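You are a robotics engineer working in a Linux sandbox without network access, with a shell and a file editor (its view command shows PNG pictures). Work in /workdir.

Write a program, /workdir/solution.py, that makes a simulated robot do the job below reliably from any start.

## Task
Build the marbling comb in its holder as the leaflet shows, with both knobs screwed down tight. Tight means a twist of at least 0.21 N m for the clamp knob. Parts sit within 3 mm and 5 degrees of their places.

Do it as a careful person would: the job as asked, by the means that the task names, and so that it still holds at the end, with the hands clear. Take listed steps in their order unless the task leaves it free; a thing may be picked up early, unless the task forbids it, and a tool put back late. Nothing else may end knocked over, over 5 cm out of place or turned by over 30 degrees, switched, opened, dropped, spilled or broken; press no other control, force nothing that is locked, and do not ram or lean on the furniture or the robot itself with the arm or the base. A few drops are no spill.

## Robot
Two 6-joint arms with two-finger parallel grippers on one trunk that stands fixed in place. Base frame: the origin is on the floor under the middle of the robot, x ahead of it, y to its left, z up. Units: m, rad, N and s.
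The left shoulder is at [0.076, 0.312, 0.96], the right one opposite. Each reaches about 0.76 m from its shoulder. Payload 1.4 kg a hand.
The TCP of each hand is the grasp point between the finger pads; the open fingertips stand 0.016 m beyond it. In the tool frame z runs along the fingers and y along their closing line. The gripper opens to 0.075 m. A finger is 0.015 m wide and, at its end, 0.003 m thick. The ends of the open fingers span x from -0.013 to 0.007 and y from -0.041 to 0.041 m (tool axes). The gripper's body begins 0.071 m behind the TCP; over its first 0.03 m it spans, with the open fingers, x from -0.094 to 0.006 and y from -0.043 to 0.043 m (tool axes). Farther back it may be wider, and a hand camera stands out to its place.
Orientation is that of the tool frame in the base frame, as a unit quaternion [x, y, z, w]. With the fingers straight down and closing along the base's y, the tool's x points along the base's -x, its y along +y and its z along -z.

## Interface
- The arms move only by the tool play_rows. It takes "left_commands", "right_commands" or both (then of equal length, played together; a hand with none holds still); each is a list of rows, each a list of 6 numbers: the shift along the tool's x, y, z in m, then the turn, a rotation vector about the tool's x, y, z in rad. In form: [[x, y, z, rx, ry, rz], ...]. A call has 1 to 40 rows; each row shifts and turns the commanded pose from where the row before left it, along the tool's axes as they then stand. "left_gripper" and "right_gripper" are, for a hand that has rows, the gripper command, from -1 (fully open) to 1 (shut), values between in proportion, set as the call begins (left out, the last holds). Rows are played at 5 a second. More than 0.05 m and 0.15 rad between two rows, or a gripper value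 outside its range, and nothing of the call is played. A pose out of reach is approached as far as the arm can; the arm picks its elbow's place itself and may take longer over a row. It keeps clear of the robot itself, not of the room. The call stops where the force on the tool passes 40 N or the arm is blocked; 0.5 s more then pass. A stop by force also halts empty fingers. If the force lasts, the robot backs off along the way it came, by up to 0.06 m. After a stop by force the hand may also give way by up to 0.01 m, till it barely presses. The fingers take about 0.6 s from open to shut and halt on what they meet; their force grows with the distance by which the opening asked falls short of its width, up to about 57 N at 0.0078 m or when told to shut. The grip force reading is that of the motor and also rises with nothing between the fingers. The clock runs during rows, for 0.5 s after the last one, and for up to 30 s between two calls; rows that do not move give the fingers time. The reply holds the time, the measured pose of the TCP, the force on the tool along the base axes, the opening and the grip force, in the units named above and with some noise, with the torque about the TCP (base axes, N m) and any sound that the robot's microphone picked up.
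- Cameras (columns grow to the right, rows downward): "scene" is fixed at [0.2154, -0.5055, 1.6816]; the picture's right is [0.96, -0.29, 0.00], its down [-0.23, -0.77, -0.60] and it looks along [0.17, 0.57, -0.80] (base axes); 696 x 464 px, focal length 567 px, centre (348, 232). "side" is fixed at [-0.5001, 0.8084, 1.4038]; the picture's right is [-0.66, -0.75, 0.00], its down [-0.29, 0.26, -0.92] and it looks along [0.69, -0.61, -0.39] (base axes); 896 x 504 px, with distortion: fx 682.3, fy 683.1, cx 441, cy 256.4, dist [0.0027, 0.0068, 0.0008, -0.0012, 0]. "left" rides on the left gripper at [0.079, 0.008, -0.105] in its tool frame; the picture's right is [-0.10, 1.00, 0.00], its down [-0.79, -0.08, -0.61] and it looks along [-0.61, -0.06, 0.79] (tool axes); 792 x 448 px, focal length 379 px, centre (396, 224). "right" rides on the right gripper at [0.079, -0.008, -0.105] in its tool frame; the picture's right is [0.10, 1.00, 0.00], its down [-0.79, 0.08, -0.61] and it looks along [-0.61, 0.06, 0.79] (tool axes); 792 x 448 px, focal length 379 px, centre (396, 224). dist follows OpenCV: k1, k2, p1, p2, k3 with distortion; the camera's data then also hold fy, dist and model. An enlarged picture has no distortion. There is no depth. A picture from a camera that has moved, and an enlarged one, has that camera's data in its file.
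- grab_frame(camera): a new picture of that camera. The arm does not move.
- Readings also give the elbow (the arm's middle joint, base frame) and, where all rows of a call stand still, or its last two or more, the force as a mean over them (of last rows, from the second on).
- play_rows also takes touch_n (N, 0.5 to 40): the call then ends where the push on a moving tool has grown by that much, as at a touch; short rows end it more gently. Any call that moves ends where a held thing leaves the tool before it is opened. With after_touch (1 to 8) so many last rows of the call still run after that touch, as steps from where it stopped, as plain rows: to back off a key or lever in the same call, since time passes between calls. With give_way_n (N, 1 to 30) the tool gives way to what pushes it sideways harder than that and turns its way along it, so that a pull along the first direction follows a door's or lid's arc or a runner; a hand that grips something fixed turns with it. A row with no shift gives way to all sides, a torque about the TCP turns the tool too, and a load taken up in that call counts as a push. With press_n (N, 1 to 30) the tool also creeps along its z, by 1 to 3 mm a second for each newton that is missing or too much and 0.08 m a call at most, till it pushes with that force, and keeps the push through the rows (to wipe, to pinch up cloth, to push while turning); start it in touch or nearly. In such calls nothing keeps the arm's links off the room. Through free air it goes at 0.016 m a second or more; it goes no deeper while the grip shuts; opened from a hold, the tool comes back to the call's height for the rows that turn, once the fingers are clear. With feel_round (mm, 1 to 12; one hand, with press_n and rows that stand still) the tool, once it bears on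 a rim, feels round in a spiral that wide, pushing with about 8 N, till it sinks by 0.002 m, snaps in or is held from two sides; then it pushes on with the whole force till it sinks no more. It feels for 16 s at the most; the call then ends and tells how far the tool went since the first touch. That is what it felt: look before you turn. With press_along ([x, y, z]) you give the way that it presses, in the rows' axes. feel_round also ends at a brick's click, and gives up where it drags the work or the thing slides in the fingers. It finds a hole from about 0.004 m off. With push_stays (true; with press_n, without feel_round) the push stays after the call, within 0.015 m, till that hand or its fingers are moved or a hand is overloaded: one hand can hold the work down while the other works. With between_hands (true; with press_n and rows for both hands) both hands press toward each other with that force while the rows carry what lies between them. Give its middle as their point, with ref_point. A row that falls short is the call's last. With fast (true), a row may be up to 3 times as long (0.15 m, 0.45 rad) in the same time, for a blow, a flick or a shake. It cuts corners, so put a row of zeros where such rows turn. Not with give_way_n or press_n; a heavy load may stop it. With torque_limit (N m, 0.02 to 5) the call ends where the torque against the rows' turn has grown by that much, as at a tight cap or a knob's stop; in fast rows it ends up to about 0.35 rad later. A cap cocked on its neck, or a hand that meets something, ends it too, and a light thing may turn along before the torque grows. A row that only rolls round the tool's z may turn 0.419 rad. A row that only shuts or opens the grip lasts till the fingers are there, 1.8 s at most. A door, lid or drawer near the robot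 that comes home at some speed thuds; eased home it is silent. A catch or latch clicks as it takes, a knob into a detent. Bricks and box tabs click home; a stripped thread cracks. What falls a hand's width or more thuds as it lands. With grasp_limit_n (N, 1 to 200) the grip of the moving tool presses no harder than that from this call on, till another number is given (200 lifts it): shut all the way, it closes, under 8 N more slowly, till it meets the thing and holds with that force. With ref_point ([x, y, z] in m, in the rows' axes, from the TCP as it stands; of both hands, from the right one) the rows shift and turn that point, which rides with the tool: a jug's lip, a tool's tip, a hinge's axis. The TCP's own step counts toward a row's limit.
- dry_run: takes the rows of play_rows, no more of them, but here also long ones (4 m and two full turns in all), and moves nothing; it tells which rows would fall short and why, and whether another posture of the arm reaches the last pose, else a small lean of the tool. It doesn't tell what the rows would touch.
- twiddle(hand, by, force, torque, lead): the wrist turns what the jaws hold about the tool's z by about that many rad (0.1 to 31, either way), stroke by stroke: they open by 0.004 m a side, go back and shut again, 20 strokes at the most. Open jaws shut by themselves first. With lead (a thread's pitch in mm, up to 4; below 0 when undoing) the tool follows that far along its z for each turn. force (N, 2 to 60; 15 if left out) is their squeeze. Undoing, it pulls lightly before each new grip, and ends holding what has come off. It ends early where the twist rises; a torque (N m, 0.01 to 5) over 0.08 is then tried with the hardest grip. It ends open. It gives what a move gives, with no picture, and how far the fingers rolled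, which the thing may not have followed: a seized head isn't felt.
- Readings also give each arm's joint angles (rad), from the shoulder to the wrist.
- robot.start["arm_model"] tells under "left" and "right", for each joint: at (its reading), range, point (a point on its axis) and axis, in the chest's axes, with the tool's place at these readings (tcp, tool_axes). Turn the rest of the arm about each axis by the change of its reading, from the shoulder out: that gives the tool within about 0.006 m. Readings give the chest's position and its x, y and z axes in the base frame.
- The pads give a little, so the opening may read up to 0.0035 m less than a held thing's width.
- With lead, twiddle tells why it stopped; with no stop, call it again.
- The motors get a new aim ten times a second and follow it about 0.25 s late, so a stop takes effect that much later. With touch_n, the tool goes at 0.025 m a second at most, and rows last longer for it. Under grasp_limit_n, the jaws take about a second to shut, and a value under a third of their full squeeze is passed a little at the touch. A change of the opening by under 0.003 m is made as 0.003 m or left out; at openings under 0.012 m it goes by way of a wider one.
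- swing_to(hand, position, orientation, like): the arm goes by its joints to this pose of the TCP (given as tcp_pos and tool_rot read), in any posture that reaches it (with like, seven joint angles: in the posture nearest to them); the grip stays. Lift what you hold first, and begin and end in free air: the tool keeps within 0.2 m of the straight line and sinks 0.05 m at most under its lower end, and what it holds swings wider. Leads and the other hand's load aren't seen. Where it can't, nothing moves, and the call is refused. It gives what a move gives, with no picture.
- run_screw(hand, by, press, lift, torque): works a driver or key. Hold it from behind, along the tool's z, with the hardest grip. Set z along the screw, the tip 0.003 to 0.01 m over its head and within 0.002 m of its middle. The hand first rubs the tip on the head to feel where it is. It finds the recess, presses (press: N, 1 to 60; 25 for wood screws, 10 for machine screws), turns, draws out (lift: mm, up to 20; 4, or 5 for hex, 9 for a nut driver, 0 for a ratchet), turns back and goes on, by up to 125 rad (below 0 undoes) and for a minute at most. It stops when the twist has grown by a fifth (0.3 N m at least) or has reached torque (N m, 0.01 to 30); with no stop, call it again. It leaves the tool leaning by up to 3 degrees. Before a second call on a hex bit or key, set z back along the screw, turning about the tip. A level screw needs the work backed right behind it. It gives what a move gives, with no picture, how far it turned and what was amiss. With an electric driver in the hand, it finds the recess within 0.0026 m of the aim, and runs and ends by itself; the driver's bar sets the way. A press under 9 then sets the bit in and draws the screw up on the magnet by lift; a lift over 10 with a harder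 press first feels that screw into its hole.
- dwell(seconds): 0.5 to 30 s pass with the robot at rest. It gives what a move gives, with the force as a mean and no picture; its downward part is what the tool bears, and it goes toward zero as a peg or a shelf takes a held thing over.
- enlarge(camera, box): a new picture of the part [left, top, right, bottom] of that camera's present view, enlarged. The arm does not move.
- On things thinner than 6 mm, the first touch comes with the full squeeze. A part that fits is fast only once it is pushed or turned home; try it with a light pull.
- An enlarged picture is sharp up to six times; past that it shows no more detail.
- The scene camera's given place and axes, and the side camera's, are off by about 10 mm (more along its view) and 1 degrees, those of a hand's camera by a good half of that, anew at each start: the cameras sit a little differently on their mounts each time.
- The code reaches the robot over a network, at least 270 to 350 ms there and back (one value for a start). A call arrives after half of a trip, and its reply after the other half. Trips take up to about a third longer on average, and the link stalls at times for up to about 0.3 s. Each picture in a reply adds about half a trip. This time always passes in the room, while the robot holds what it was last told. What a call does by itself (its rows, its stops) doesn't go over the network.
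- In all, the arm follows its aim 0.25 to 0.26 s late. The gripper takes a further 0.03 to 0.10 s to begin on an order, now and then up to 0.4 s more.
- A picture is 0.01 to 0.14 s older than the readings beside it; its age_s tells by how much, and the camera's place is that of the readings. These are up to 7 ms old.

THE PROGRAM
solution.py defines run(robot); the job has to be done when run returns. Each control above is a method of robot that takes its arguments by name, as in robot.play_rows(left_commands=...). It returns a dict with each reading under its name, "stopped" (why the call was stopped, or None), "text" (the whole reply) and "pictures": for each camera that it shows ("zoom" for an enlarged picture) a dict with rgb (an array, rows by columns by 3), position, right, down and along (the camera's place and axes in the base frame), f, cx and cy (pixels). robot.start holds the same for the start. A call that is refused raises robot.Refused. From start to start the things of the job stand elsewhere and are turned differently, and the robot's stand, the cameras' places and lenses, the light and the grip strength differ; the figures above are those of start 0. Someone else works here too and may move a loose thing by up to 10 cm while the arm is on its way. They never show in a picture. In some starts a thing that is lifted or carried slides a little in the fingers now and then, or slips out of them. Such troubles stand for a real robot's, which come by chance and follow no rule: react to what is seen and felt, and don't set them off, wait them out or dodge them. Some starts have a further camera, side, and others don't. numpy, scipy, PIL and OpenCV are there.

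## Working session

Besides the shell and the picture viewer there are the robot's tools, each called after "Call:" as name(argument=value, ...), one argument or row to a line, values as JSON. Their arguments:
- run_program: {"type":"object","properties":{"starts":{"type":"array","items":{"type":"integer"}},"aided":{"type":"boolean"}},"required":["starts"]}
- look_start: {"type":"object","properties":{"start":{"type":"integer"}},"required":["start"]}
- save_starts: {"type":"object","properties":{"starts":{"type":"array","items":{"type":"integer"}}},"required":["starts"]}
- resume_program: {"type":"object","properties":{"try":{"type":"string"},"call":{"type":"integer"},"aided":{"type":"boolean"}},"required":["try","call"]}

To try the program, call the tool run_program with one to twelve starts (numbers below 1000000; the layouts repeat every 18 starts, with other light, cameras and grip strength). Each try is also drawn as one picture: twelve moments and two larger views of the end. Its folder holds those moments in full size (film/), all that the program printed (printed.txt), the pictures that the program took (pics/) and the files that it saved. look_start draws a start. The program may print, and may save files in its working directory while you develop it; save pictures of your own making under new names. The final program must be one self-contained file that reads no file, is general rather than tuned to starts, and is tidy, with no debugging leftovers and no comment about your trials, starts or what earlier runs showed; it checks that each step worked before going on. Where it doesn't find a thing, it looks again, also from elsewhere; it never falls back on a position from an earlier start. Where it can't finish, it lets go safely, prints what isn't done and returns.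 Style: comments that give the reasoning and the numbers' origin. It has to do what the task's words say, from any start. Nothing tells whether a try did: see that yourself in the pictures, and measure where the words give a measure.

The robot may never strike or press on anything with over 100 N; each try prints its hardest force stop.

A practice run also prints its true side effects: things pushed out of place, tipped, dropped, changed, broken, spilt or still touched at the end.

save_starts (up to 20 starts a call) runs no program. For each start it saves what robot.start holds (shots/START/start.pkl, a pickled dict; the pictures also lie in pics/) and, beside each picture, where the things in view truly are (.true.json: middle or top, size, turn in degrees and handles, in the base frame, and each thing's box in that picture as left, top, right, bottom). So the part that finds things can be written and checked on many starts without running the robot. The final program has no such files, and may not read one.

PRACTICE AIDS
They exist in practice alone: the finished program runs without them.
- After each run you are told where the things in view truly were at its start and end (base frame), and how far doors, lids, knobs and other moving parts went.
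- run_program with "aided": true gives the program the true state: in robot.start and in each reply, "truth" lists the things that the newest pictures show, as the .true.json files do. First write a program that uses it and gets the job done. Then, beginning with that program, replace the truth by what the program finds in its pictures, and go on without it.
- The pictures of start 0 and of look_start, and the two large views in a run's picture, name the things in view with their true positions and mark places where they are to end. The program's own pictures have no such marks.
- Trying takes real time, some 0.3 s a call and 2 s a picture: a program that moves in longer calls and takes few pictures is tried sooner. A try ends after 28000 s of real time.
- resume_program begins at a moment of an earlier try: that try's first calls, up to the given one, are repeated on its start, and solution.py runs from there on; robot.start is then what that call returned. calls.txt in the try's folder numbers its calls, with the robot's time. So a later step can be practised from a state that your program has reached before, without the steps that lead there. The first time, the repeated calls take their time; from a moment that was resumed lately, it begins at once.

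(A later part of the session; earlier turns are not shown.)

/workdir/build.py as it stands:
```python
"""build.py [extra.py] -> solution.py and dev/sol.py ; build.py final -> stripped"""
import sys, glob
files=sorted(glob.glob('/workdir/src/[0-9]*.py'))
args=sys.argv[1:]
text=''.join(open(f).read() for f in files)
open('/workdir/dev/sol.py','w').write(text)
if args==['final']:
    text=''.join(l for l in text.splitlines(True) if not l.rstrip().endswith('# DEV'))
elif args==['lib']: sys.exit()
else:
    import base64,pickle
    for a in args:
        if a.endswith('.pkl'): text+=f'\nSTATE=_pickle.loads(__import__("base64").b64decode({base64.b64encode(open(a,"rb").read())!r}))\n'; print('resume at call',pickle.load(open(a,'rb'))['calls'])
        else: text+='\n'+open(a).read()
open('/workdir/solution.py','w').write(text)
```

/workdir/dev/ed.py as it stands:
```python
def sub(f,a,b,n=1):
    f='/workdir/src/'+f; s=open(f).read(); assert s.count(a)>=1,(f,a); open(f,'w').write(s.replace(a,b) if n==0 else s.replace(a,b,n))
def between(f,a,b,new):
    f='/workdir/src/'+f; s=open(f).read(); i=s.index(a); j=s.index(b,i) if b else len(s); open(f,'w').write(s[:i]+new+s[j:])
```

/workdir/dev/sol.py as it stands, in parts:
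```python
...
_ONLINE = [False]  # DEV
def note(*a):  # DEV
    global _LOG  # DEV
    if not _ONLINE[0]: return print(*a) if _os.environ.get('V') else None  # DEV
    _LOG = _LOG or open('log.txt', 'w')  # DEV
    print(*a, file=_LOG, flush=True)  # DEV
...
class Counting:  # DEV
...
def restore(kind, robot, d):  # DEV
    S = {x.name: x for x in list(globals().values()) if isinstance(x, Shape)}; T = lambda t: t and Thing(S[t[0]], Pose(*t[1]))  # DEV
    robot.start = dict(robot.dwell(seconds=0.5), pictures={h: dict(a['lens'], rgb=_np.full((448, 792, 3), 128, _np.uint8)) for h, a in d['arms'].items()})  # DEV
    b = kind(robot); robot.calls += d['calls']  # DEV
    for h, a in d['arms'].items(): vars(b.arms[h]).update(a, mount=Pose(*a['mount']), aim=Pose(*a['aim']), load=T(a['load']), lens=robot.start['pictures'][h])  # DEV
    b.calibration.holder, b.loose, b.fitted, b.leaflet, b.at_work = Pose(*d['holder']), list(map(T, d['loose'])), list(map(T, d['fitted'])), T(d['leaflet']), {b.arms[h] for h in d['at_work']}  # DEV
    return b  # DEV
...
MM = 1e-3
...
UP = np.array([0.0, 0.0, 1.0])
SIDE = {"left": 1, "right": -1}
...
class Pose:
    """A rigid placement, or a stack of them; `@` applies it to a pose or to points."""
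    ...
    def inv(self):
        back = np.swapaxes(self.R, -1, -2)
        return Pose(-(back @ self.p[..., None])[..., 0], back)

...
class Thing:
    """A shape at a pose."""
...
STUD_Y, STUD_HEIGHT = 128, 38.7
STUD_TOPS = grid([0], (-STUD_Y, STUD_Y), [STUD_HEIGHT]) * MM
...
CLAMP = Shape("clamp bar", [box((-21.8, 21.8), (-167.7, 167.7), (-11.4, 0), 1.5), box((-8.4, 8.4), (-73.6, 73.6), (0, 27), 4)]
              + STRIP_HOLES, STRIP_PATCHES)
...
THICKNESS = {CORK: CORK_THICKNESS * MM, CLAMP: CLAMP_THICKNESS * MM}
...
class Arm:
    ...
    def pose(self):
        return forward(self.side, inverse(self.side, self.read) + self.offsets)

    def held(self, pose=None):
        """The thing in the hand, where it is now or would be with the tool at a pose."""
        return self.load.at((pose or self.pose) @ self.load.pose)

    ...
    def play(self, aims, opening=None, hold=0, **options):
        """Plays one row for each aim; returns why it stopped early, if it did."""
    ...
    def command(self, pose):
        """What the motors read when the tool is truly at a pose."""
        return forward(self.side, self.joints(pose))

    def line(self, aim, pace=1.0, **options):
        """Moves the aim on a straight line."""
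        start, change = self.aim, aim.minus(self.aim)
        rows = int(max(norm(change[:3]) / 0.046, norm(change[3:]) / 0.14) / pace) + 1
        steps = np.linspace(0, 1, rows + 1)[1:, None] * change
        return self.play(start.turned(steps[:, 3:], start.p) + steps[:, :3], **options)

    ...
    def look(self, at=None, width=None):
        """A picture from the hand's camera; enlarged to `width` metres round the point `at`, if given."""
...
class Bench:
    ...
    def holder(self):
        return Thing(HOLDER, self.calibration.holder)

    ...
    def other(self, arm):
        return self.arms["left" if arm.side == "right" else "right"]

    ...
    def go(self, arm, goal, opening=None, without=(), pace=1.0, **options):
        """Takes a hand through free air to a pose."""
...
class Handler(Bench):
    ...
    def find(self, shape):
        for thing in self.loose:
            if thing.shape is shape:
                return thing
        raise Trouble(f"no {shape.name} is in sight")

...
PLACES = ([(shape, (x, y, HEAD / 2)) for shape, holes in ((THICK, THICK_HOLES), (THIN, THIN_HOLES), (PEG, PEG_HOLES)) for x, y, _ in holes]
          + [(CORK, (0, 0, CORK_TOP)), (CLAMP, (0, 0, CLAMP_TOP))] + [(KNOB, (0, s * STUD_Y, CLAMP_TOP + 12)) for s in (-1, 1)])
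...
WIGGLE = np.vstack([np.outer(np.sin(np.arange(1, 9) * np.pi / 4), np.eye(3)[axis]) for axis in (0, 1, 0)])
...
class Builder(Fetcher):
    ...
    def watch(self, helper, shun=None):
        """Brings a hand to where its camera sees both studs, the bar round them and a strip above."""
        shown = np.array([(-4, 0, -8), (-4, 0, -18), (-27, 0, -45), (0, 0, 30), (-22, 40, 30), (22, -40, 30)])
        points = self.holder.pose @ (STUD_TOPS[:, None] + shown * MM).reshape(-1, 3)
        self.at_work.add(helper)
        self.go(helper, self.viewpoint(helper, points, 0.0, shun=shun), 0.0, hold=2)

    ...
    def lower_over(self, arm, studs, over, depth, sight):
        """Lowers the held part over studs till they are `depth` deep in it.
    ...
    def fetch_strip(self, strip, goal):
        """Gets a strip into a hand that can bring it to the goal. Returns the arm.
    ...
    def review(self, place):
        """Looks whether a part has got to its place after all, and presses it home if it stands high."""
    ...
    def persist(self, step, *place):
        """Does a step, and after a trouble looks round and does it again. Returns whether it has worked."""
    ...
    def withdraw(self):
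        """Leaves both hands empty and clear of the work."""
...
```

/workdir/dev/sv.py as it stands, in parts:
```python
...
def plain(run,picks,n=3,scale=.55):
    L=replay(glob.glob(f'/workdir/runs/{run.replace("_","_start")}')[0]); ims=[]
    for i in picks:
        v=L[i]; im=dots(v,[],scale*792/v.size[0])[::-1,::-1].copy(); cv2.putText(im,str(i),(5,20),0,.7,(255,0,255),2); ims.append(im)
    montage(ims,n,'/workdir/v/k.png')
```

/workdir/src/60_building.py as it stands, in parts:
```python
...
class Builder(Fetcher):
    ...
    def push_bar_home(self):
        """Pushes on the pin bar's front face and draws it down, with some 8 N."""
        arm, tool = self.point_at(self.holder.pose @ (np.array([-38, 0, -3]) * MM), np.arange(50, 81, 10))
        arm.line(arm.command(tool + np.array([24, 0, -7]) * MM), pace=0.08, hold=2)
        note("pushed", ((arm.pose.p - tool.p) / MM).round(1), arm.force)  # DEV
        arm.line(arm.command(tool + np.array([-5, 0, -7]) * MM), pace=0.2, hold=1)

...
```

```bash
cd /workdir; cat > dev/e23.py <<'EOF'
def run(robot):
    _ONLINE[0], robot = True, Counting(robot)
    b = restore(Builder, robot, STATE)
    for a in b.arms.values(): a.aim = a.read; a.load = None
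    b.at_work = {b.arms['left']}
    b.loose = [t for t in b.loose if t.shape is not CLAMP]
    shape, at = PLACES[16]
    place = Thing(shape, b.holder.pose @ Pose(np.array(at) * MM))
    b.review(place)
    note('FITTED', place in b.fitted)
    if place in b.fitted:
        shape, at = PLACES[17]
        note('KNOB', b.persist(b.screw_on, Thing(shape, b.holder.pose @ Pose(np.array(at) * MM))))
    b.withdraw()
EOF
python build.py dev/e23.py runs/024_start97/state_done15.pkl
```

```text
resume at call 200
```

Call:
resume_program(
  try="024_start97",
  call=238,
)

```text
start 97: the program ran to its end; ended at 898 s after 148 calls; force stops 1, the hardest at 44 N; side effects: none; picture: runs/025_start97/film.png
truly, at the start (base frame, m): thin pin middle [0.344, 0.284, 0.774], turned 94.0 degrees; thick pin middle [0.347, 0.244, 0.774], turned 94.0 degrees; thin pin middle [0.384, 0.286, 0.774], turned 94.0 degrees; guide peg middle [0.563, 0.323, 0.746], turned -158.0 degrees; thick pin middle [0.425, 0.29, 0.774], turned 94.0 degrees; thin pin middle [0.427, 0.249, 0.774], turned 94.0 degrees; thick pin middle [0.464, 0.291, 0.774], turned 94.0 degrees; thin pin middle [0.466, 0.251, 0.774], turned 94.0 degrees; thick pin middle [0.437, -0.191, 0.774], turned 77.0 degrees; thin pin middle [0.429, -0.23, 0.774], turned 77.0 degrees; guide peg middle [0.305, 0.035, 0.746], turned 137.0 degrees; thick pin middle [0.467, -0.241, 0.774], turned 77.0 degrees; thin pin middle [0.516, -0.208, 0.774], turned 77.0 degrees; thick pin middle [0.506, -0.249, 0.774], turned 77.0 degrees; thin pin middle [0.556, -0.218, 0.774], turned 77.0 degrees; cork strip middle [0.461, 0.017, 0.754], turned -95.0 degrees
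truly, at the end (base frame, m): thin pin middle [0.344, 0.284, 0.774], turned 94.0 degrees; thick pin middle [0.347, 0.244, 0.774], turned 94.0 degrees; thin pin middle [0.384, 0.286, 0.774], turned 94.0 degrees; guide peg middle [0.576, 0.183, 0.801], turned 75.0 degrees; thick pin middle [0.425, 0.29, 0.774], turned 94.0 degrees; thin pin middle [0.427, 0.249, 0.774], turned 94.0 degrees; thick pin middle [0.464, 0.291, 0.774], turned 94.0 degrees; thin pin middle [0.466, 0.251, 0.774], turned 94.0 degrees; thick pin middle [0.437, -0.191, 0.774], turned 77.0 degrees; thin pin middle [0.429, -0.23, 0.774], turned 77.0 degrees; guide peg middle [0.574, -0.122, 0.801], turned 108.0 degrees; thick pin middle [0.467, -0.241, 0.774], turned 77.0 degrees; thin pin middle [0.516, -0.208, 0.774], turned 77.0 degrees; thick pin middle [0.506, -0.249, 0.774], turned 77.0 degrees; thin pin middle [0.556, -0.218, 0.774], turned 77.0 degrees; cork strip middle [0.576, 0.031, 0.825], turned -90.0 degrees
```

```bash
cd /workdir; grep -v "^look\|^settle" runs/025_start97/log.txt | cut -c1-190 | head -40; echo ...; grep -E "^(twist|stroke|KNOB|FITTED|TROUBLE|STOP|ROOM|seated|knob)" runs/025_start97/log.txt | cut -c1-170 | tail -45
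```

```text
viewpoint left 1085 0.82
play left 496.9 6 [0.5521 0.0188 0.8861] [-1.3  1.8  0.3] [0.4 0.4 0.1] [-0.61  0.39  0.15] [-0.01  0.01 -0.02] 0.0 21.2 
view 0
lips 0.43 0.36 0.84 0.77
play left 500.6 8 [0.5223 0.0262 0.8458] [0.4 0.9 1.9] [-0.2 -0.3 -0.3] [ 0.1 -0.4  0.6] [0.01 0.   0.02] 0.0 21.2 
play left 502.6 4 [0.5229 0.0272 0.8244] [0.3 0.8 2.2] [-0.2 -0.2 -0.5] [-0.26 -0.12  0.43] [-0.01 -0.01  0.01] 0.0 20.9 
play left 504.1 3 [0.523  0.0272 0.8217] [0.  0.6 3.2] [-0.3 -0.3 -0.5] [-1.59  0.83  0.68] [-0.01  0.    0.02] 0.0 21.0 
play left 505.5 3 [0.523  0.027  0.8222] [-0.3  0.7  3.7] [ 0.1 -0.5 -0.2] [ 0.05 -0.19 -0.42] [-0.02  0.01  0.02] 0.0 21.6 
play left 508.1 10 [0.5286 0.0251 0.8189] [18.   2.3 -3. ] [ 0.2 -4.5  1.5] [-2.8  1.4  4.5] [0.   0.   0.02] 0.0 0.1 stopped in row 9 (left hand): the force on the tool passed its limit at 
STOP clock: 508.1
left_tcp_pos: [0.5359, 0.0294, 0.8212]
left_tool_rot: [0.221, 0.89, -0.128, 0.379]
left_ft_force: [-2.8, 1.4, 4.5]
left_torque: [0.0, 0.0, 0.02]
left_opening: 0.0
left_grip_force: 0.1
left_joint angles: [0.499, 0.716, 0.0, 1.693, -0.089, 1.518, 0.033]
left_elbow: [0.2301, 0.2079, 1.1589]
right_tcp_pos: [0.2953, -0.4369, 0.9838]
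right_tool_rot: [-0.091, 0.988, -0.018, 0.126]
right_ft_force: [0.1, -0.8, 0.3]
right_torque: [0.02, 0.03, -0.04]
right_opening: 0.0559
right_grip_force: 0.1
right_joint angles: [-0.496, -0.082, 0.0, 1.874, 1.119, 1.461, -0.665]
right_elbow: [0.0591, -0.298
pushed [ 5.8 -2.  -3.8] [-2.8  1.4  4.5]
play left 509.7 4 [0.5199 0.0295 0.8125] [-2.1 -2.4  3.1] [-0.5  0.4 -0.6] [ 2.3  0.2 -0.4] [0.01 0.05 0.01] 0.0 0.0 
viewpoint left 1038 0.82
play left 512.8 10 [0.5589 0.028  0.8925] [-0.3  1.2 -2.8] [0.1 0.5 0.2] [ 0.28 -0.06  0.31] [0.   0.01 0.  ] 0.0 0.0 
view 1
lips 0.89 0.76 0.45 0.38
bar 0.98 161 [ 0.3 -2.8  1.6] [ 0.  -0.2  0. ] 0.97 72 [0. 0. 0.]
seated clamp bar 0.84 208 0 [ 0.4 -0.6 -0.5  0.   0.1  0.1]
FITTED True
viewpoint right 2022 0.95
play left 519.4 17 [0.2773 0.4311 0.9818] [ 2.8 -1.1 -1.8] [-0.  -0.3  0. ] [-0.7 -0.6 -0.4] [0.02 0.02 0.01] 0.0 0.1 
play right 522.0 9 [ 0.4898 -0.3341  0.8306] [ 3.2 -2.4 -1.1] [-0.1 -0.  -0.1] [-0.22  0.11  0.38] [-0.01  0.    0.01] 0.0396 0.0 
view 2
inspect knob 0.92 195 0.89 [-0.5 -1.3 -1.1 -0.3  0.  -0.1] at [ -58.5 -361.3   10.9] 0.0
...
stroke 16 49.8 85.5 29.2 [-1.3 -0.4 -0.7] [ 0.06 -0.05 -0.04] stopped in row 9 (right hand): the torque grew by the amount asked; the commanded pose is now the measured o
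twist 51.4 0.9 28.9 [ 0.93 -0.64  0.46] [ 0.24 -0.03  0.12] 0.09
twist 54.2 0.6 28.9 [ 1.05 -1.63  0.79] [0.19 0.11 0.13] 0.1
twist 56.8 0.4 28.9 [ 1.57 -0.46 -1.07] [ 0.27 -0.06  0.16] 0.13
twist 59.3 0.4 28.9 [ 0.59 -1.12  1.38] [0.13 0.22 0.16] 0.13
twist 61.5 0.7 28.9 [-0.01 -1.15  1.05] [0.12 0.11 0.13] 0.1
twist 63.7 1.1 28.9 [ 0.49 -0.31  0.14] [0.17 0.06 0.12] 0.09
twist 66.4 0.9 28.9 [ 1.17 -0.29  0.42] [0.07 0.12 0.13] 0.1
twist 68.9 0.8 28.9 [ 1.07 -0.61 -0.53] [ 0.26 -0.05  0.16] 0.13
twist 71.6 0.6 28.9 [ 0.68 -1.1  -1.14] [ 0.21 -0.02  0.13] 0.1
twist 73.9 0.9 28.9 [ 1.5  -0.74 -0.91] [ 0.11 -0.01  0.14] 0.11
twist 76.2 1.1 28.9 [ 1.59 -1.33 -1.85] [ 0.08 -0.05  0.18] 0.15
twist 78.7 1.0 28.9 [ 0.81 -1.36 -0.59] [0.13 0.01 0.16] 0.13
twist 81.4 0.8 28.9 [ 0.32 -1.68 -0.14] [ 0.17 -0.02  0.16] 0.13
twist 83.8 0.9 28.9 [-2.1  -2.89  0.29] [ 0.26 -0.06  0.14] 0.11
twist 85.8 1.5 28.9 [ 1.08 -1.13 -1.97] [ 0.05 -0.07  0.18] 0.15
twist 88.6 1.1 28.9 [ 0.4  -1.77 -1.74] [ 0.18 -0.04  0.16] 0.13
twist 90.7 1.6 28.9 [ 1.04 -1.32 -2.2 ] [ 0.05 -0.09  0.19] 0.16
twist 93.6 1.1 28.9 [-1.33 -2.44  0.08] [0.24 0.07 0.22] 0.19
twist 96.3 1.0 28.9 [-0.74 -2.11 -0.2 ] [ 0.07 -0.01  0.22] 0.19
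twist 98.6 1.2 28.9 [-0.71 -2.18 -0.71] [ 0.09 -0.09  0.17] 0.14
twist 100.9 1.3 28.9 [-0.94 -2.63 -0.82] [ 0.12 -0.07  0.18] 0.15
twist 103.6 1.2 28.9 [-1.89 -2.17 -0.39] [ 0.17 -0.08  0.17] 0.14
twist 105.5 1.7 28.9 [-1.15 -1.71 -0.34] [-0.05 -0.12  0.19] 0.16
twist 108.4 1.4 28.9 [-0.64 -2.38 -0.07] [ 0.04 -0.06  0.19] 0.16
twist 110.8 1.4 28.9 [-1.9  -2.74  1.03] [ 0.14 -0.02  0.27] 0.24
twist 113.4 1.3 28.9 [-0.93 -3.21 -0.34] [ 0.07 -0.03  0.22] 0.19
twist 115.9 1.4 28.9 [-1.43 -2.69  0.32] [-0.03 -0.02  0.24] 0.21
twist 118.3 1.5 28.9 [-1.37 -3.   -0.6 ] [ 0.02 -0.09  0.2 ] 0.17
twist 120.9 1.4 28.9 [-0.79 -3.08  0.45] [ 0.09 -0.06  0.34] 0.31
twist 123.5 1.3 28.9 [-1.29 -3.29 -0.19] [-0.05 -0.06  0.24] 0.21
twist 125.7 1.5 28.9 [-0.84 -3.35 -0.76] [-0.13 -0.09  0.26] 0.23
twist 128.6 1.2 28.9 [-0.96 -2.79  0.2 ] [-0.06 -0.1   0.27] 0.24
twist 130.9 1.4 28.9 [-1.54 -2.65  0.74] [-0.09 -0.09  0.3 ] 0.27
twist 133.5 1.2 28.9 [-1.52 -2.86  0.26] [-0.07 -0.08  0.26] 0.23
twist 135.9 1.4 28.9 [-1.   -2.76 -0.09] [-0.09  0.04  0.21] 0.18
knob 0.93 120 [-0.5 -0.  -0.7] -0.7
twist 0.8 1.8 28.9 [ 0.89 -1.58  2.83] [-0.08  0.2   0.35] 0.32
twist 2.7 2.4 28.9 [-0.37 -3.37  3.28] [0.05 0.02 0.45] 0.42
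twist 5.4 2.2 28.9 [-1.09 -3.71  4.34] [0.06 0.05 0.44] 0.41
knob 0.97 125 [-0.4  0.1 -0.9] -4.4
twist 1.0 1.5 29.2 [ 3.3  -1.12  1.38] [0.01 0.06 0.39] 0.36
twist 3.3 1.7 29.2 [ 2.74 -0.86  0.87] [-0.01  0.06  0.49] 0.46
seated knob 0.97 207 0 [-0.6  0.4  0.4  0.1  0.1 -5.5]
KNOB True
```

View /workdir/runs/025_start97/film.png

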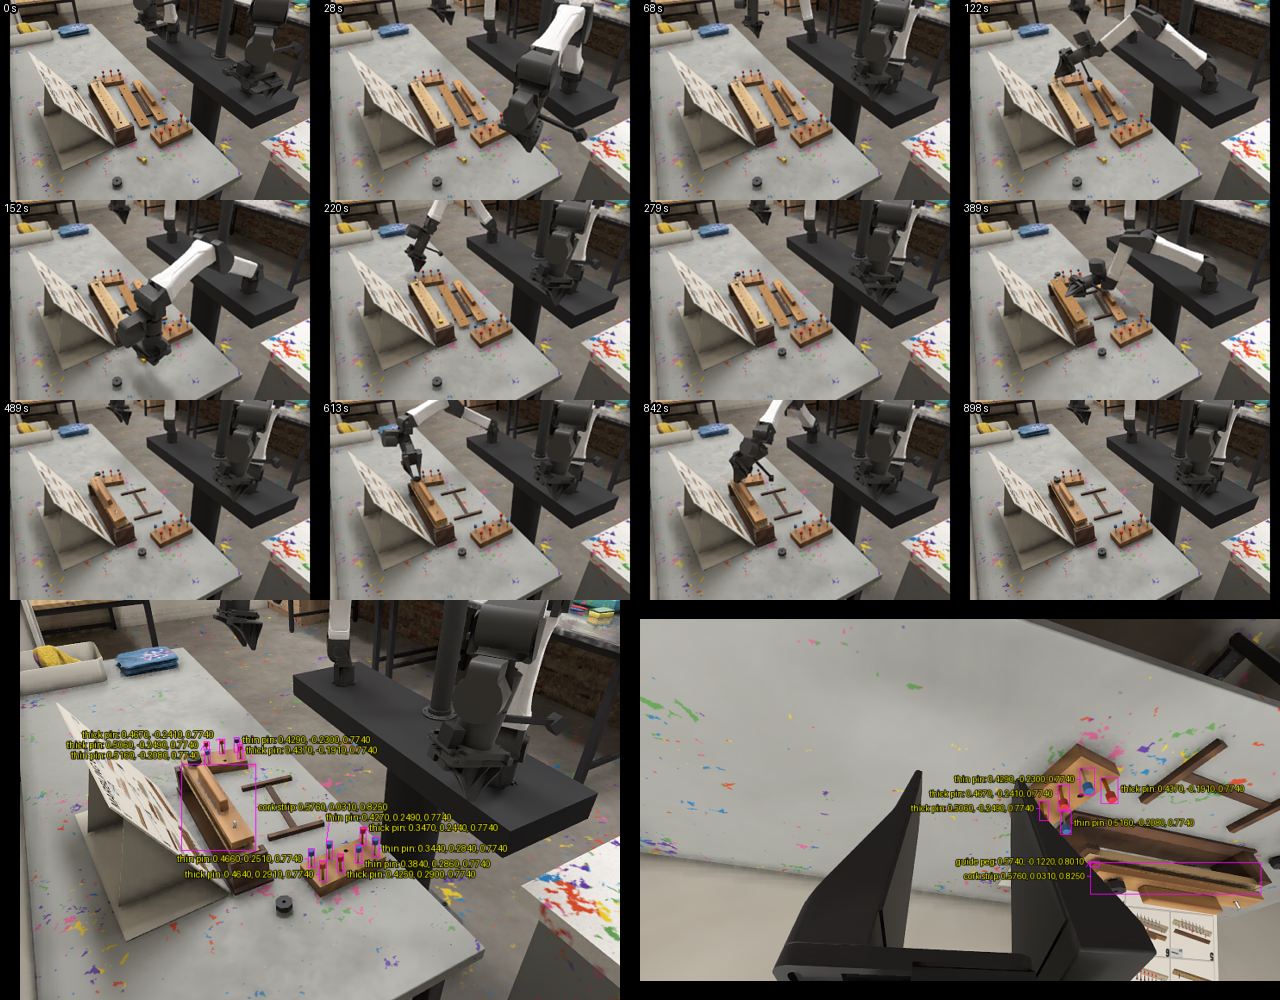

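```bash
cd /workdir; ls -l --time-style=full-iso runs/025_start97/ runs/025_start97/pics | cut -c30-120 | sed -n '1,16p'; cat > dev/p1.py <<'EOF'
from ed import *
F='60_building.py'
sub(F,'''"""Pushes on the pin bar's front face and draws it down, with some 8 N."""''','''"""Pushes on the pin bar's front face and draws it down, till it meets the back of its pockets."""''')
sub(F,'''np.array([24, 0, -7]) * MM), pace=0.08, hold=2)''','''np.array([18, 0, -7]) * MM), pace=0.04, hold=2, touch_n=10)''')
EOF
cd dev; python p1.py; cd ..; for s in 77 78 83 86 88; do grep -E "CHECKPOINT (near|done15)|^STEP 1[56]" runs/023_start$s/log.txt | tr '\n' ' '; echo; done
```

```text
225 1970-01-01 00:00:00.000000000 +0000 calls.txt
096 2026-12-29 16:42:08.806550902 +0000 film
752 1970-01-01 00:00:00.000000000 +0000 film.png
326 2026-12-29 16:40:17.853307589 +0000 kept.pkl
619 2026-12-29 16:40:41.778554810 +0000 log.txt
096 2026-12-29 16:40:14.962676265 +0000 pics
  0 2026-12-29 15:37:29.575826933 +0000 printed.txt
319 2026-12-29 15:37:29.040423577 +0000 solution.py
028 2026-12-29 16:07:53.819373478 +0000 state_on0.pkl
029 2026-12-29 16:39:13.646558768 +0000 state_snug0.pkl
164 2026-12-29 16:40:14.989361421 +0000 views.pkl



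STEP 15 cork strip 883.5 143 CHECKPOINT near 484 CHECKPOINT done15 523 STEP 16 clamp bar 975.7 159 
STEP 15 cork strip 1127.0 198 CHECKPOINT near 632 CHECKPOINT done15 691 STEP 16 clamp bar 1465.9 307 
STEP 15 cork strip 828.1 135 CHECKPOINT near 572 CHECKPOINT done15 626 STEP 16 clamp bar 1348.5 321 
STEP 15 cork strip 1628.8 380 CHECKPOINT near 934 CHECKPOINT done15 987 STEP 16 clamp bar 2210.7 520 
STEP 15 cork strip 833.1 135 CHECKPOINT near 577 CHECKPOINT done15 627 STEP 16 clamp bar 1238.9 243 
```

```bash
cd /workdir; ls -l --time-style=full-iso runs/025_start97/pics/*.png | awk '{print $7, $9}' | sed 's/\..* .*\// /' ; ls -l --time-style=full-iso runs/024_start97/state* runs/024_start97/solution.py | awk '{print $7, $9}'; uptime
```

```text
00:00:00 280_zoom.png
00:00:00 288_zoom.png
00:00:00 292_zoom.png
00:00:00 294_zoom.png
00:00:00 300_zoom.png
00:00:00 303_zoom.png
00:00:00 305_zoom.png
00:00:00 310_zoom.png
00:00:00 331_zoom.png
00:00:00 356_zoom.png
00:00:00 415_zoom.png
00:00:00 424_zoom.png
00:00:00 434_zoom.png
14:02:54.083645350 runs/024_start97/solution.py
14:11:51.541497157 runs/024_start97/state_done13.pkl
14:14:19.151418837 runs/024_start97/state_done14.pkl
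14:27:04.723294214 runs/024_start97/state_done15.pkl
14:18:11.825141078 runs/024_start97/state_near.pkl
14:08:16.537414901 runs/024_start97/state_survey.pkl
 16:49:52 up 14:25,  0 users,  load average: 0.00, 0.00, 0.00
```

```bash
cd /workdir; for s in 74 80 85; do ls -l --time-style=full-iso runs/023_start$s/state* runs/023_start$s/solution.py | awk '{print $7, $9}' | sort | sed 's/\..*\// /; s/state_//; s/.pkl//' | tr '\n' ' '; echo; echo; done
```

```text
08:22:51 solution.py 08:27:11 survey 08:29:56 done0 08:32:21 done1 08:34:45 done2 08:37:16 done3 08:39:28 done4 08:42:14 done5 08:44:22 done6 08:46:42 done7 08:49:44 done8 08:52:19 done9 08:55:08 done10 08:58:31 done11 09:01:15 done12 09:11:21 done13 09:18:46 done14 09:18:50 near 09:25:33 done15 09:32:11 done16 09:36:15 on0 10:21:18 snug0 10:30:08 done17 10:33:19 on1 11:20:50 snug1 11:35:28 done18 

08:22:56 solution.py 08:27:07 survey 08:29:48 done0 08:31:56 done1 08:34:11 done2 08:36:28 done3 08:38:45 done4 08:41:28 done5 08:44:25 done6 08:47:17 done7 08:49:14 done8 08:54:41 done9 08:57:31 done10 09:00:10 done11 09:02:39 done12 09:15:38 done13 09:20:43 done14 09:22:45 near 09:30:44 done15 09:38:06 done16 09:44:59 on0 10:42:40 snug0 10:53:34 done17 11:02:06 on1 11:38:52 snug1 11:48:47 done18 

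08:21:46 solution.py 08:25:16 survey 08:27:59 done0 08:29:33 done1 08:32:00 done2 08:34:17 done3 08:38:07 done4 08:40:02 done5 08:42:57 done6 08:45:14 done7 08:47:14 done8 08:49:37 done9 08:55:18 done10 08:57:37 done11 09:00:14 done12 09:02:32 done13 09:06:53 done14 09:22:00 near 09:27:32 done15 09:34:34 done16 09:38:41 on0 10:44:07 snug0 10:48:45 done17 10:53:46 on1 11:55:52 snug1 12:08:14 done18 
```

```bash
cd /workdir; cat > dev/e24.py <<'EOF'
def run(robot):
    _ONLINE[0], robot = True, Counting(robot)
    b = restore(Builder, robot, STATE)
    for shape, at in PLACES[15:17]:
        note('STEP', shape.name, b.persist(b.lay, Thing(shape, b.holder.pose @ Pose(np.array(at) * MM))))
    b.withdraw()
EOF
python build.py dev/e24.py runs/023_start77/state_near.pkl
```

```text
resume at call 484
```

Call:
resume_program(
  try="023_start77",
  call=484,
)

```text
start 77: the program ran to its end; ended at 1106 s after 92 calls; force stops 0; side effects: none; picture: runs/026_start77/film.png
truly, at the start (base frame, m): thin pin middle [0.395, 0.298, 0.774], turned 52.0 degrees; thick pin middle [0.37, 0.267, 0.774], turned 52.0 degrees; thin pin middle [0.427, 0.274, 0.774], turned 52.0 degrees; guide peg middle [0.512, 0.092, 0.746], turned -116.0 degrees; thick pin middle [0.46, 0.249, 0.774], turned 52.0 degrees; thin pin middle [0.434, 0.218, 0.774], turned 52.0 degrees; thick pin middle [0.49, 0.225, 0.774], turned 52.0 degrees; thin pin middle [0.465, 0.193, 0.774], turned 52.0 degrees; thick pin middle [0.371, -0.232, 0.774], turned 89.0 degrees; thin pin middle [0.372, -0.271, 0.774], turned 89.0 degrees; guide peg middle [0.607, -0.255, 0.746], turned -50.0 degrees; thick pin middle [0.411, -0.274, 0.774], turned 89.0 degrees; thin pin middle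 [0.452, -0.232, 0.774], turned 89.0 degrees; thick pin middle [0.451, -0.274, 0.774], turned 89.0 degrees; thin pin middle [0.493, -0.234, 0.774], turned 89.0 degrees; cork strip middle [0.437, -0.013, 0.754], turned -90.0 degrees
truly, at the end (base frame, m): thin pin middle [0.563, 0.049, 0.792], turned 20.0 degrees; thick pin middle [0.588, -0.002, 0.792], turned 16.0 degrees; thin pin middle [0.563, 0.083, 0.792], turned 16.0 degrees; guide peg middle [0.576, 0.133, 0.801], turned 12.0 degrees; thick pin middle [0.589, 0.066, 0.792], turned 44.0 degrees; thin pin middle [0.563, 0.015, 0.792], turned 35.0 degrees; thick pin middle [0.589, 0.032, 0.792], turned 80.0 degrees; thin pin middle [0.563, -0.019, 0.792], turned 36.0 degrees; thick pin middle [0.588, -0.07, 0.792], turned 103.0 degrees; thin pin middle [0.563, -0.087, 0.792], turned 110.0 degrees; guide peg middle [0.576, -0.172, 0.801], turned 158.0 degrees; thick pin middle [0.589, -0.105, 0.792], turned 106.0 degrees; thin pin middle [0.563, -0.053, 0.792], turned 107.0 degrees; thick pin middle [0.588, -0.036, 0.792], turned 136.0 degrees; thin pin middle [0.563, -0.121, 0.792], turned 100.0 degrees; cork strip middle [0.576, -0.019, 0.825], turned -90.0 degrees
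```

```bash
cd /workdir; ls -l --time-style=full-iso runs/026_start77/log.txt runs/026_start77/solution.py | awk '{print $7,$9}'; grep -E -B3 -A14 "^deep" runs/026_start77/log.txt | grep -v "^look\|^settle\|^view" | cut -c1-170;  grep -E "^(STEP|TROUBLE|seated|lips|wiggled)" runs/026_start77/log.txt
```

```text
18:01:43.990336454 runs/026_start77/log.txt
16:52:15.281376089 runs/026_start77/solution.py
play right 951.2 13 [ 0.2793 -0.4303  0.9777] [0.7 0.3 2.3] [0.1 0.1 0. ] [ 0.3 -0.1  1.1] [ 0.01  0.   -0.02] 0.0 19.5 
play left 952.6 3 [ 0.5549 -0.0281  0.8414] [-1.3  1.6 -4.3] [ 0.1  0.3 -0.2] [-1.4  1.8  2.9] [ 0.01  0.   -0.15] 0.0031 49.4 
play left 958.5 25 [ 0.5538 -0.0276  0.8383] [-0.3  1.1 -1.2] [-0.5  0.1 -0.2] [-1.9  0.6  1.2] [0.01 0.   0.01] 0.0031 50.6 
deep [[1.0, -0.7, -17.2], [-0.7, -0.7, -14.3]] [-1.9  0.6  1.2]
play left 960.3 4 [ 0.5539 -0.0273  0.8393] [-0.3  0.8 -2.2] [-0.3  0.4  0.2] [ 0.43 -0.45  0.41] [0.   0.01 0.  ] 0.0151 0.0 
play left 964.4 16 [ 0.52   -0.0298  0.8396] [-0.1  2.5  0.3] [-0.5 -0.  -0. ] [ 0.3 -1.5 -0.7] [-0.01  0.03  0.04] 0.0151 0.0 
play left 965.9 3 [ 0.4994 -0.0295  0.8379] [-0.5  2.2  1.7] [-0.6 -0.2  0.1] [ 0.7 -1.2 -1.2] [-0.01  0.02  0.01] 0.0151 0.1 
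play left 971.6 23 [0.2825 0.4285 0.9833] [-2.6  1.7 -3.3] [-0.4 -0.2  0.4] [0.3 0.1 0.4] [ 0.05 -0.01 -0.03] 0.0151 0.0 
play right 976.1 18 [0.5152 0.0164 0.9001] [-1.8 -1.8 -1.6] [-0.3 -0.  -0.4] [-2.47 -2.01 -0.3 ] [0.   0.02 0.01] 0.0 19.7 
lips 0.87 0.76 0.56 0.49
bar 0.91 281 [-0.6 -1.1  1.3] [ 0.3 -0.5 -0. ] 0.92 230 [-0.   0.1  0. ]
seated cork strip 0.99 245 0 [ 0.2  0.5 -0.8 -0.2  0.4 -0.1]
STEP cork strip True
play right 982.5 9 [ 0.3101 -0.0501  0.8254] [-0.9  0.1  0.9] [ 0.3 -0.1  0.5] [ 0.69  1.17 -0.4 ] [-0.02  0.01  0.  ] 0.028 0.0 
--
play right 1057.5 14 [ 0.2805 -0.4302  0.9796] [-0.5  0.1  0.4] [0.2 0.1 0.3] [-0.1  0.6 -1.7] [-0.04 -0.03  0.04] 0.0 38.7 
play left 1059.3 5 [0.548  0.0018 0.8544] [0.2 1.4 0.7] [-0.5 -0.   0.1] [-1.2  1.4  0.2] [0.03 0.05 0.  ] 0.0395 49.8 
play left 1065.2 25 [0.5491 0.0027 0.8548] [-0.8  0.5  0.3] [-0.2  0.1 -0. ] [-2.   0.  -0.9] [ 0.    0.07 -0.07] 0.0395 49.8 
deep [[-0.3, -1.6, -18.2], [0.9, -1.6, -16.6]] [-2.   0.  -0.9]
play left 1067.0 4 [0.549  0.0034 0.8596] [-0.5 -0.4 -4.4] [ 0.5  1.2 -0.6] [-1.46  0.85  1.66] [0.01 0.03 0.01] 0.0515 0.0 
play left 1071.1 16 [0.5147 0.0008 0.8588] [0.3 1.9 1.2] [-0.2 -0.1 -0.1] [ 0.9 -1.7 -2.1] [ 0.01 -0.03  0.01] 0.0515 0.1 
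play left 1072.5 3 [0.4945 0.0014 0.8569] [-0.4  0.9  2.6] [-0.5 -0.2  0.2] [ 0.7  0.2 -0.3] [-0.02  0.01 -0.03] 0.0515 0.1 
play left 1078.4 23 [0.2813 0.4275 0.9846] [-1.4  2.7 -4.6] [-0.5 -0.1  0.4] [0.  0.2 1. ] [0.01 0.03 0.  ] 0.0515 0.2 
play right 1082.3 15 [ 0.5284 -0.0616  0.9058] [ 2.1  1.4 -5.8] [ 0.1  0.3 -0.2] [-0.52  0.19  0.35] [-0.03  0.03  0.03] 0.0 38.5 
lips 0.66 0.44 0.83 0.76
play right 1085.8 6 [ 0.5186 -0.029   0.8487] [-0.2  0.6 -1.5] [-0.2 -0.1  0.5] [0.6 0.3 0.3] [0.   0.06 0.02] 0.0 38.9 
play right 1088.0 4 [ 0.5189 -0.0279  0.8247] [-0.8  0.1 -2.1] [-0.2  0.   0.4] [0.53 0.22 0.48] [-0.02  0.04  0.03] 0.0 38.9 
play right 1089.5 3 [ 0.5191 -0.0287  0.8222] [-1.6  0.4 -2.1] [-0.2  0.1  0.4] [ 0.32 -0.1   0.47] [-0.01  0.01 -0.01] 0.0 38.8 
lips 0.87 0.76 0.56 0.49
seated cork strip 0.99 245 0 [ 0.2  0.5 -0.8 -0.2  0.4 -0.1]
STEP cork strip True
lips 0.66 0.44 0.83 0.76
lips 0.84 0.75 0.41 0.36
seated clamp bar 0.9 281 0 [ 0.7 -0.6 -0.7  0.1 -1.2  0.2]
STEP clamp bar True
```

```bash
cd /workdir; cat > dev/e25.py <<'EOF'
def run(robot):
    _ONLINE[0], robot = True, Counting(robot)
    b = self = restore(Builder, robot, STATE)
    shape, at = PLACES[15]
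    note('STEP', shape.name, b.persist(b.lay, Thing(shape, b.holder.pose @ Pose(np.array(at) * MM))))
    shape, at = PLACES[16]
    place = Thing(shape, b.holder.pose @ Pose(np.array(at) * MM))
    bar, over = self.holder.pose, Pose((STUD_HEIGHT * MM + THICKNESS[place.shape]) * UP)
    arm = self.fetch_strip(self.find(place.shape), bar @ over + -7 * MM * UP)
    self.go(arm, bar @ over @ arm.load.pose.inv + 15 * MM * UP, pace=0.6, hold=2)
    helper = self.other(arm)
    self.watch(helper)
    bar = self.lower_over(arm, STUD_TOPS, over, 3 * MM, self.sight_strip)
    note('GRIP', (arm.load.pose.inv.p / MM).round(1), (arm.load.pose.inv.R[:, 2]).round(2), (arm.load.pose.inv.R[:, 0]).round(2))
    def see(name):
        v = helper.look(bar @ np.array([0, SIDE[helper.side] * 0.09, 0.02]), 0.22)
        note('SEE', name, v.number, (bar.inv @ arm.pose.p / MM).round(1), arm.force)
    see('on')
    depth = (bar @ over.p - arm.held().pose.p)[2]
    arm.line(arm.command(arm.pose + (depth - 17 * MM) * UP), pace=0.07, hold=1); see('lowered')
    arm.play(arm.aim + 3 * MM * WIGGLE, hold=1); see('wiggled')
    arm.play([], arm.width + 12 * MM, hold=4); see('opened')
    arm.load, eased = None, arm.command(arm.pose + MM * UP)
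    arm.play([eased], hold=2); see('eased')
    for k in range(1, 15):
        arm.line(eased @ Pose(-0.0035 * k * UP), pace=0.1, hold=1); see(f'back{k}')
    arm.line(eased @ Pose(-0.06 * UP), pace=0.3, hold=1); see('out')
    b.withdraw()
EOF
python build.py dev/e25.py runs/023_start77/state_near.pkl
```

```text
resume at call 484
```

Call:
resume_program(
  try="023_start77",
  call=484,
)

```text
start 77: the program ran to its end; ended at 1119 s after 127 calls; force stops 0; side effects: none; picture: runs/027_start77/film.png
truly, at the start (base frame, m): thin pin middle [0.395, 0.298, 0.774], turned 52.0 degrees; thick pin middle [0.37, 0.267, 0.774], turned 52.0 degrees; thin pin middle [0.427, 0.274, 0.774], turned 52.0 degrees; guide peg middle [0.512, 0.092, 0.746], turned -116.0 degrees; thick pin middle [0.46, 0.249, 0.774], turned 52.0 degrees; thin pin middle [0.434, 0.218, 0.774], turned 52.0 degrees; thick pin middle [0.49, 0.225, 0.774], turned 52.0 degrees; thin pin middle [0.465, 0.193, 0.774], turned 52.0 degrees; thick pin middle [0.371, -0.232, 0.774], turned 89.0 degrees; thin pin middle [0.372, -0.271, 0.774], turned 89.0 degrees; guide peg middle [0.607, -0.255, 0.746], turned -50.0 degrees; thick pin middle [0.411, -0.274, 0.774], turned 89.0 degrees; thin pin middle [0.452, -0.232, 0.774], turned 89.0 degrees; thick pin middle [0.451, -0.274, 0.774], turned 89.0 degrees; thin pin middle [0.493, -0.234, 0.774], turned 89.0 degrees; cork strip middle [0.437, -0.013, 0.754], turned -90.0 degrees
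truly, at the end (base frame, m): thin pin middle [0.563, 0.049, 0.792], turned 21.0 degrees; thick pin middle [0.587, -0.002, 0.792], turned 12.0 degrees; thin pin middle [0.563, 0.083, 0.792], turned 16.0 degrees; guide peg middle [0.575, 0.133, 0.801], turned -8.0 degrees; thick pin middle [0.587, 0.065, 0.792], turned 45.0 degrees; thin pin middle [0.563, 0.014, 0.792], turned 33.0 degrees; thick pin middle [0.587, 0.032, 0.792], turned 74.0 degrees; thin pin middle [0.563, -0.02, 0.792], turned 33.0 degrees; thick pin middle [0.587, -0.07, 0.792], turned 105.0 degrees; thin pin middle [0.563, -0.087, 0.792], turned 110.0 degrees; guide peg middle [0.575, -0.173, 0.801], turned 165.0 degrees; thick pin middle [0.587, -0.105, 0.792], turned 104.0 degrees; thin pin middle [0.563, -0.053, 0.792], turned 109.0 degrees; thick pin middle [0.587, -0.037, 0.792], turned 135.0 degrees; thin pin middle [0.563, -0.121, 0.792], turned 99.0 degrees; cork strip middle [0.575, -0.02, 0.825], turned -90.0 degrees
```

```bash
cd /workdir; grep -E "^(SEE|GRIP|STEP|TROUBLE|lips|seated|deep)" runs/027_start77/log.txt
```

```text
deep [[-0.8, -0.6, -16.8], [-1.2, -0.6, -18.1]] [-1.4 -1.9  0.1]
lips 0.86 0.74 0.59 0.5
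seated cork strip 0.99 257 0 [-0.2 -0.5 -0.6 -0.1 -0.2  0.1]
STEP cork strip True
GRIP [-13.6  30.2  10.5] [ 1.    0.02 -0.02] [-0.02  1.    0.01]
SEE on 21 [-13.2  29.5  53.3] [-1.7  0.3 -0.5]
SEE lowered 22 [-12.   29.1  48.5] [-1.   1.2  2.9]
SEE wiggled 23 [-12.8  29.2  44.5] [-2.4  1.1 -0.5]
SEE opened 24 [-12.7  29.5  49.5] [-0.44 -0.05  1.13]
SEE eased 25 [-12.5  29.4  50.7] [-0.9   0.5  -0.13]
SEE back1 26 [-16.   28.8  50.5] [ 0.6  0.1 -1.1]
SEE back2 27 [-19.6  28.   49.6] [ 1.2  0.  -1. ]
SEE back3 28 [-23.2  27.1  48.8] [ 0.3 -0.7 -0.3]
SEE back4 29 [-26.1  27.3  48.6] [ 0.6 -0.6 -0.6]
SEE back5 30 [-29.7  28.   47.7] [ 0.1 -0.1 -1.3]
SEE back6 31 [-33.5  26.8  48. ] [-0.1 -0.7 -1.5]
SEE back7 32 [-36.9  27.1  47.4] [ 0.3 -1.1 -0.9]
SEE back8 33 [-40.8  26.4  48. ] [ 0.8 -1.  -0.6]
SEE back9 34 [-43.3  26.9  48.4] [ 0.8 -0.9 -0.2]
SEE back10 35 [-46.6  27.4  48.5] [ 1.5 -1.1 -1. ]
SEE back11 36 [-50.4  26.9  48.3] [ 0.4 -1.  -1. ]
SEE back12 37 [-53.5  27.9  48.3] [ 1.3 -0.7 -0.5]
SEE back13 38 [-57.9  27.9  48. ] [-1.   0.8  0.4]
SEE back14 39 [-61.7  27.3  48. ] [ 1.  -0.1 -0.5]
SEE out 40 [-72.2  26.9  47.6] [ 1.1 -0.4 -1.1]
```

```bash
cd /workdir/dev; python -c "
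from sv import *
plain('027_77',[21,22,23,24,26,28,29,30,31,32,34,40],3,.63)
"
```

```text
(no output)
```

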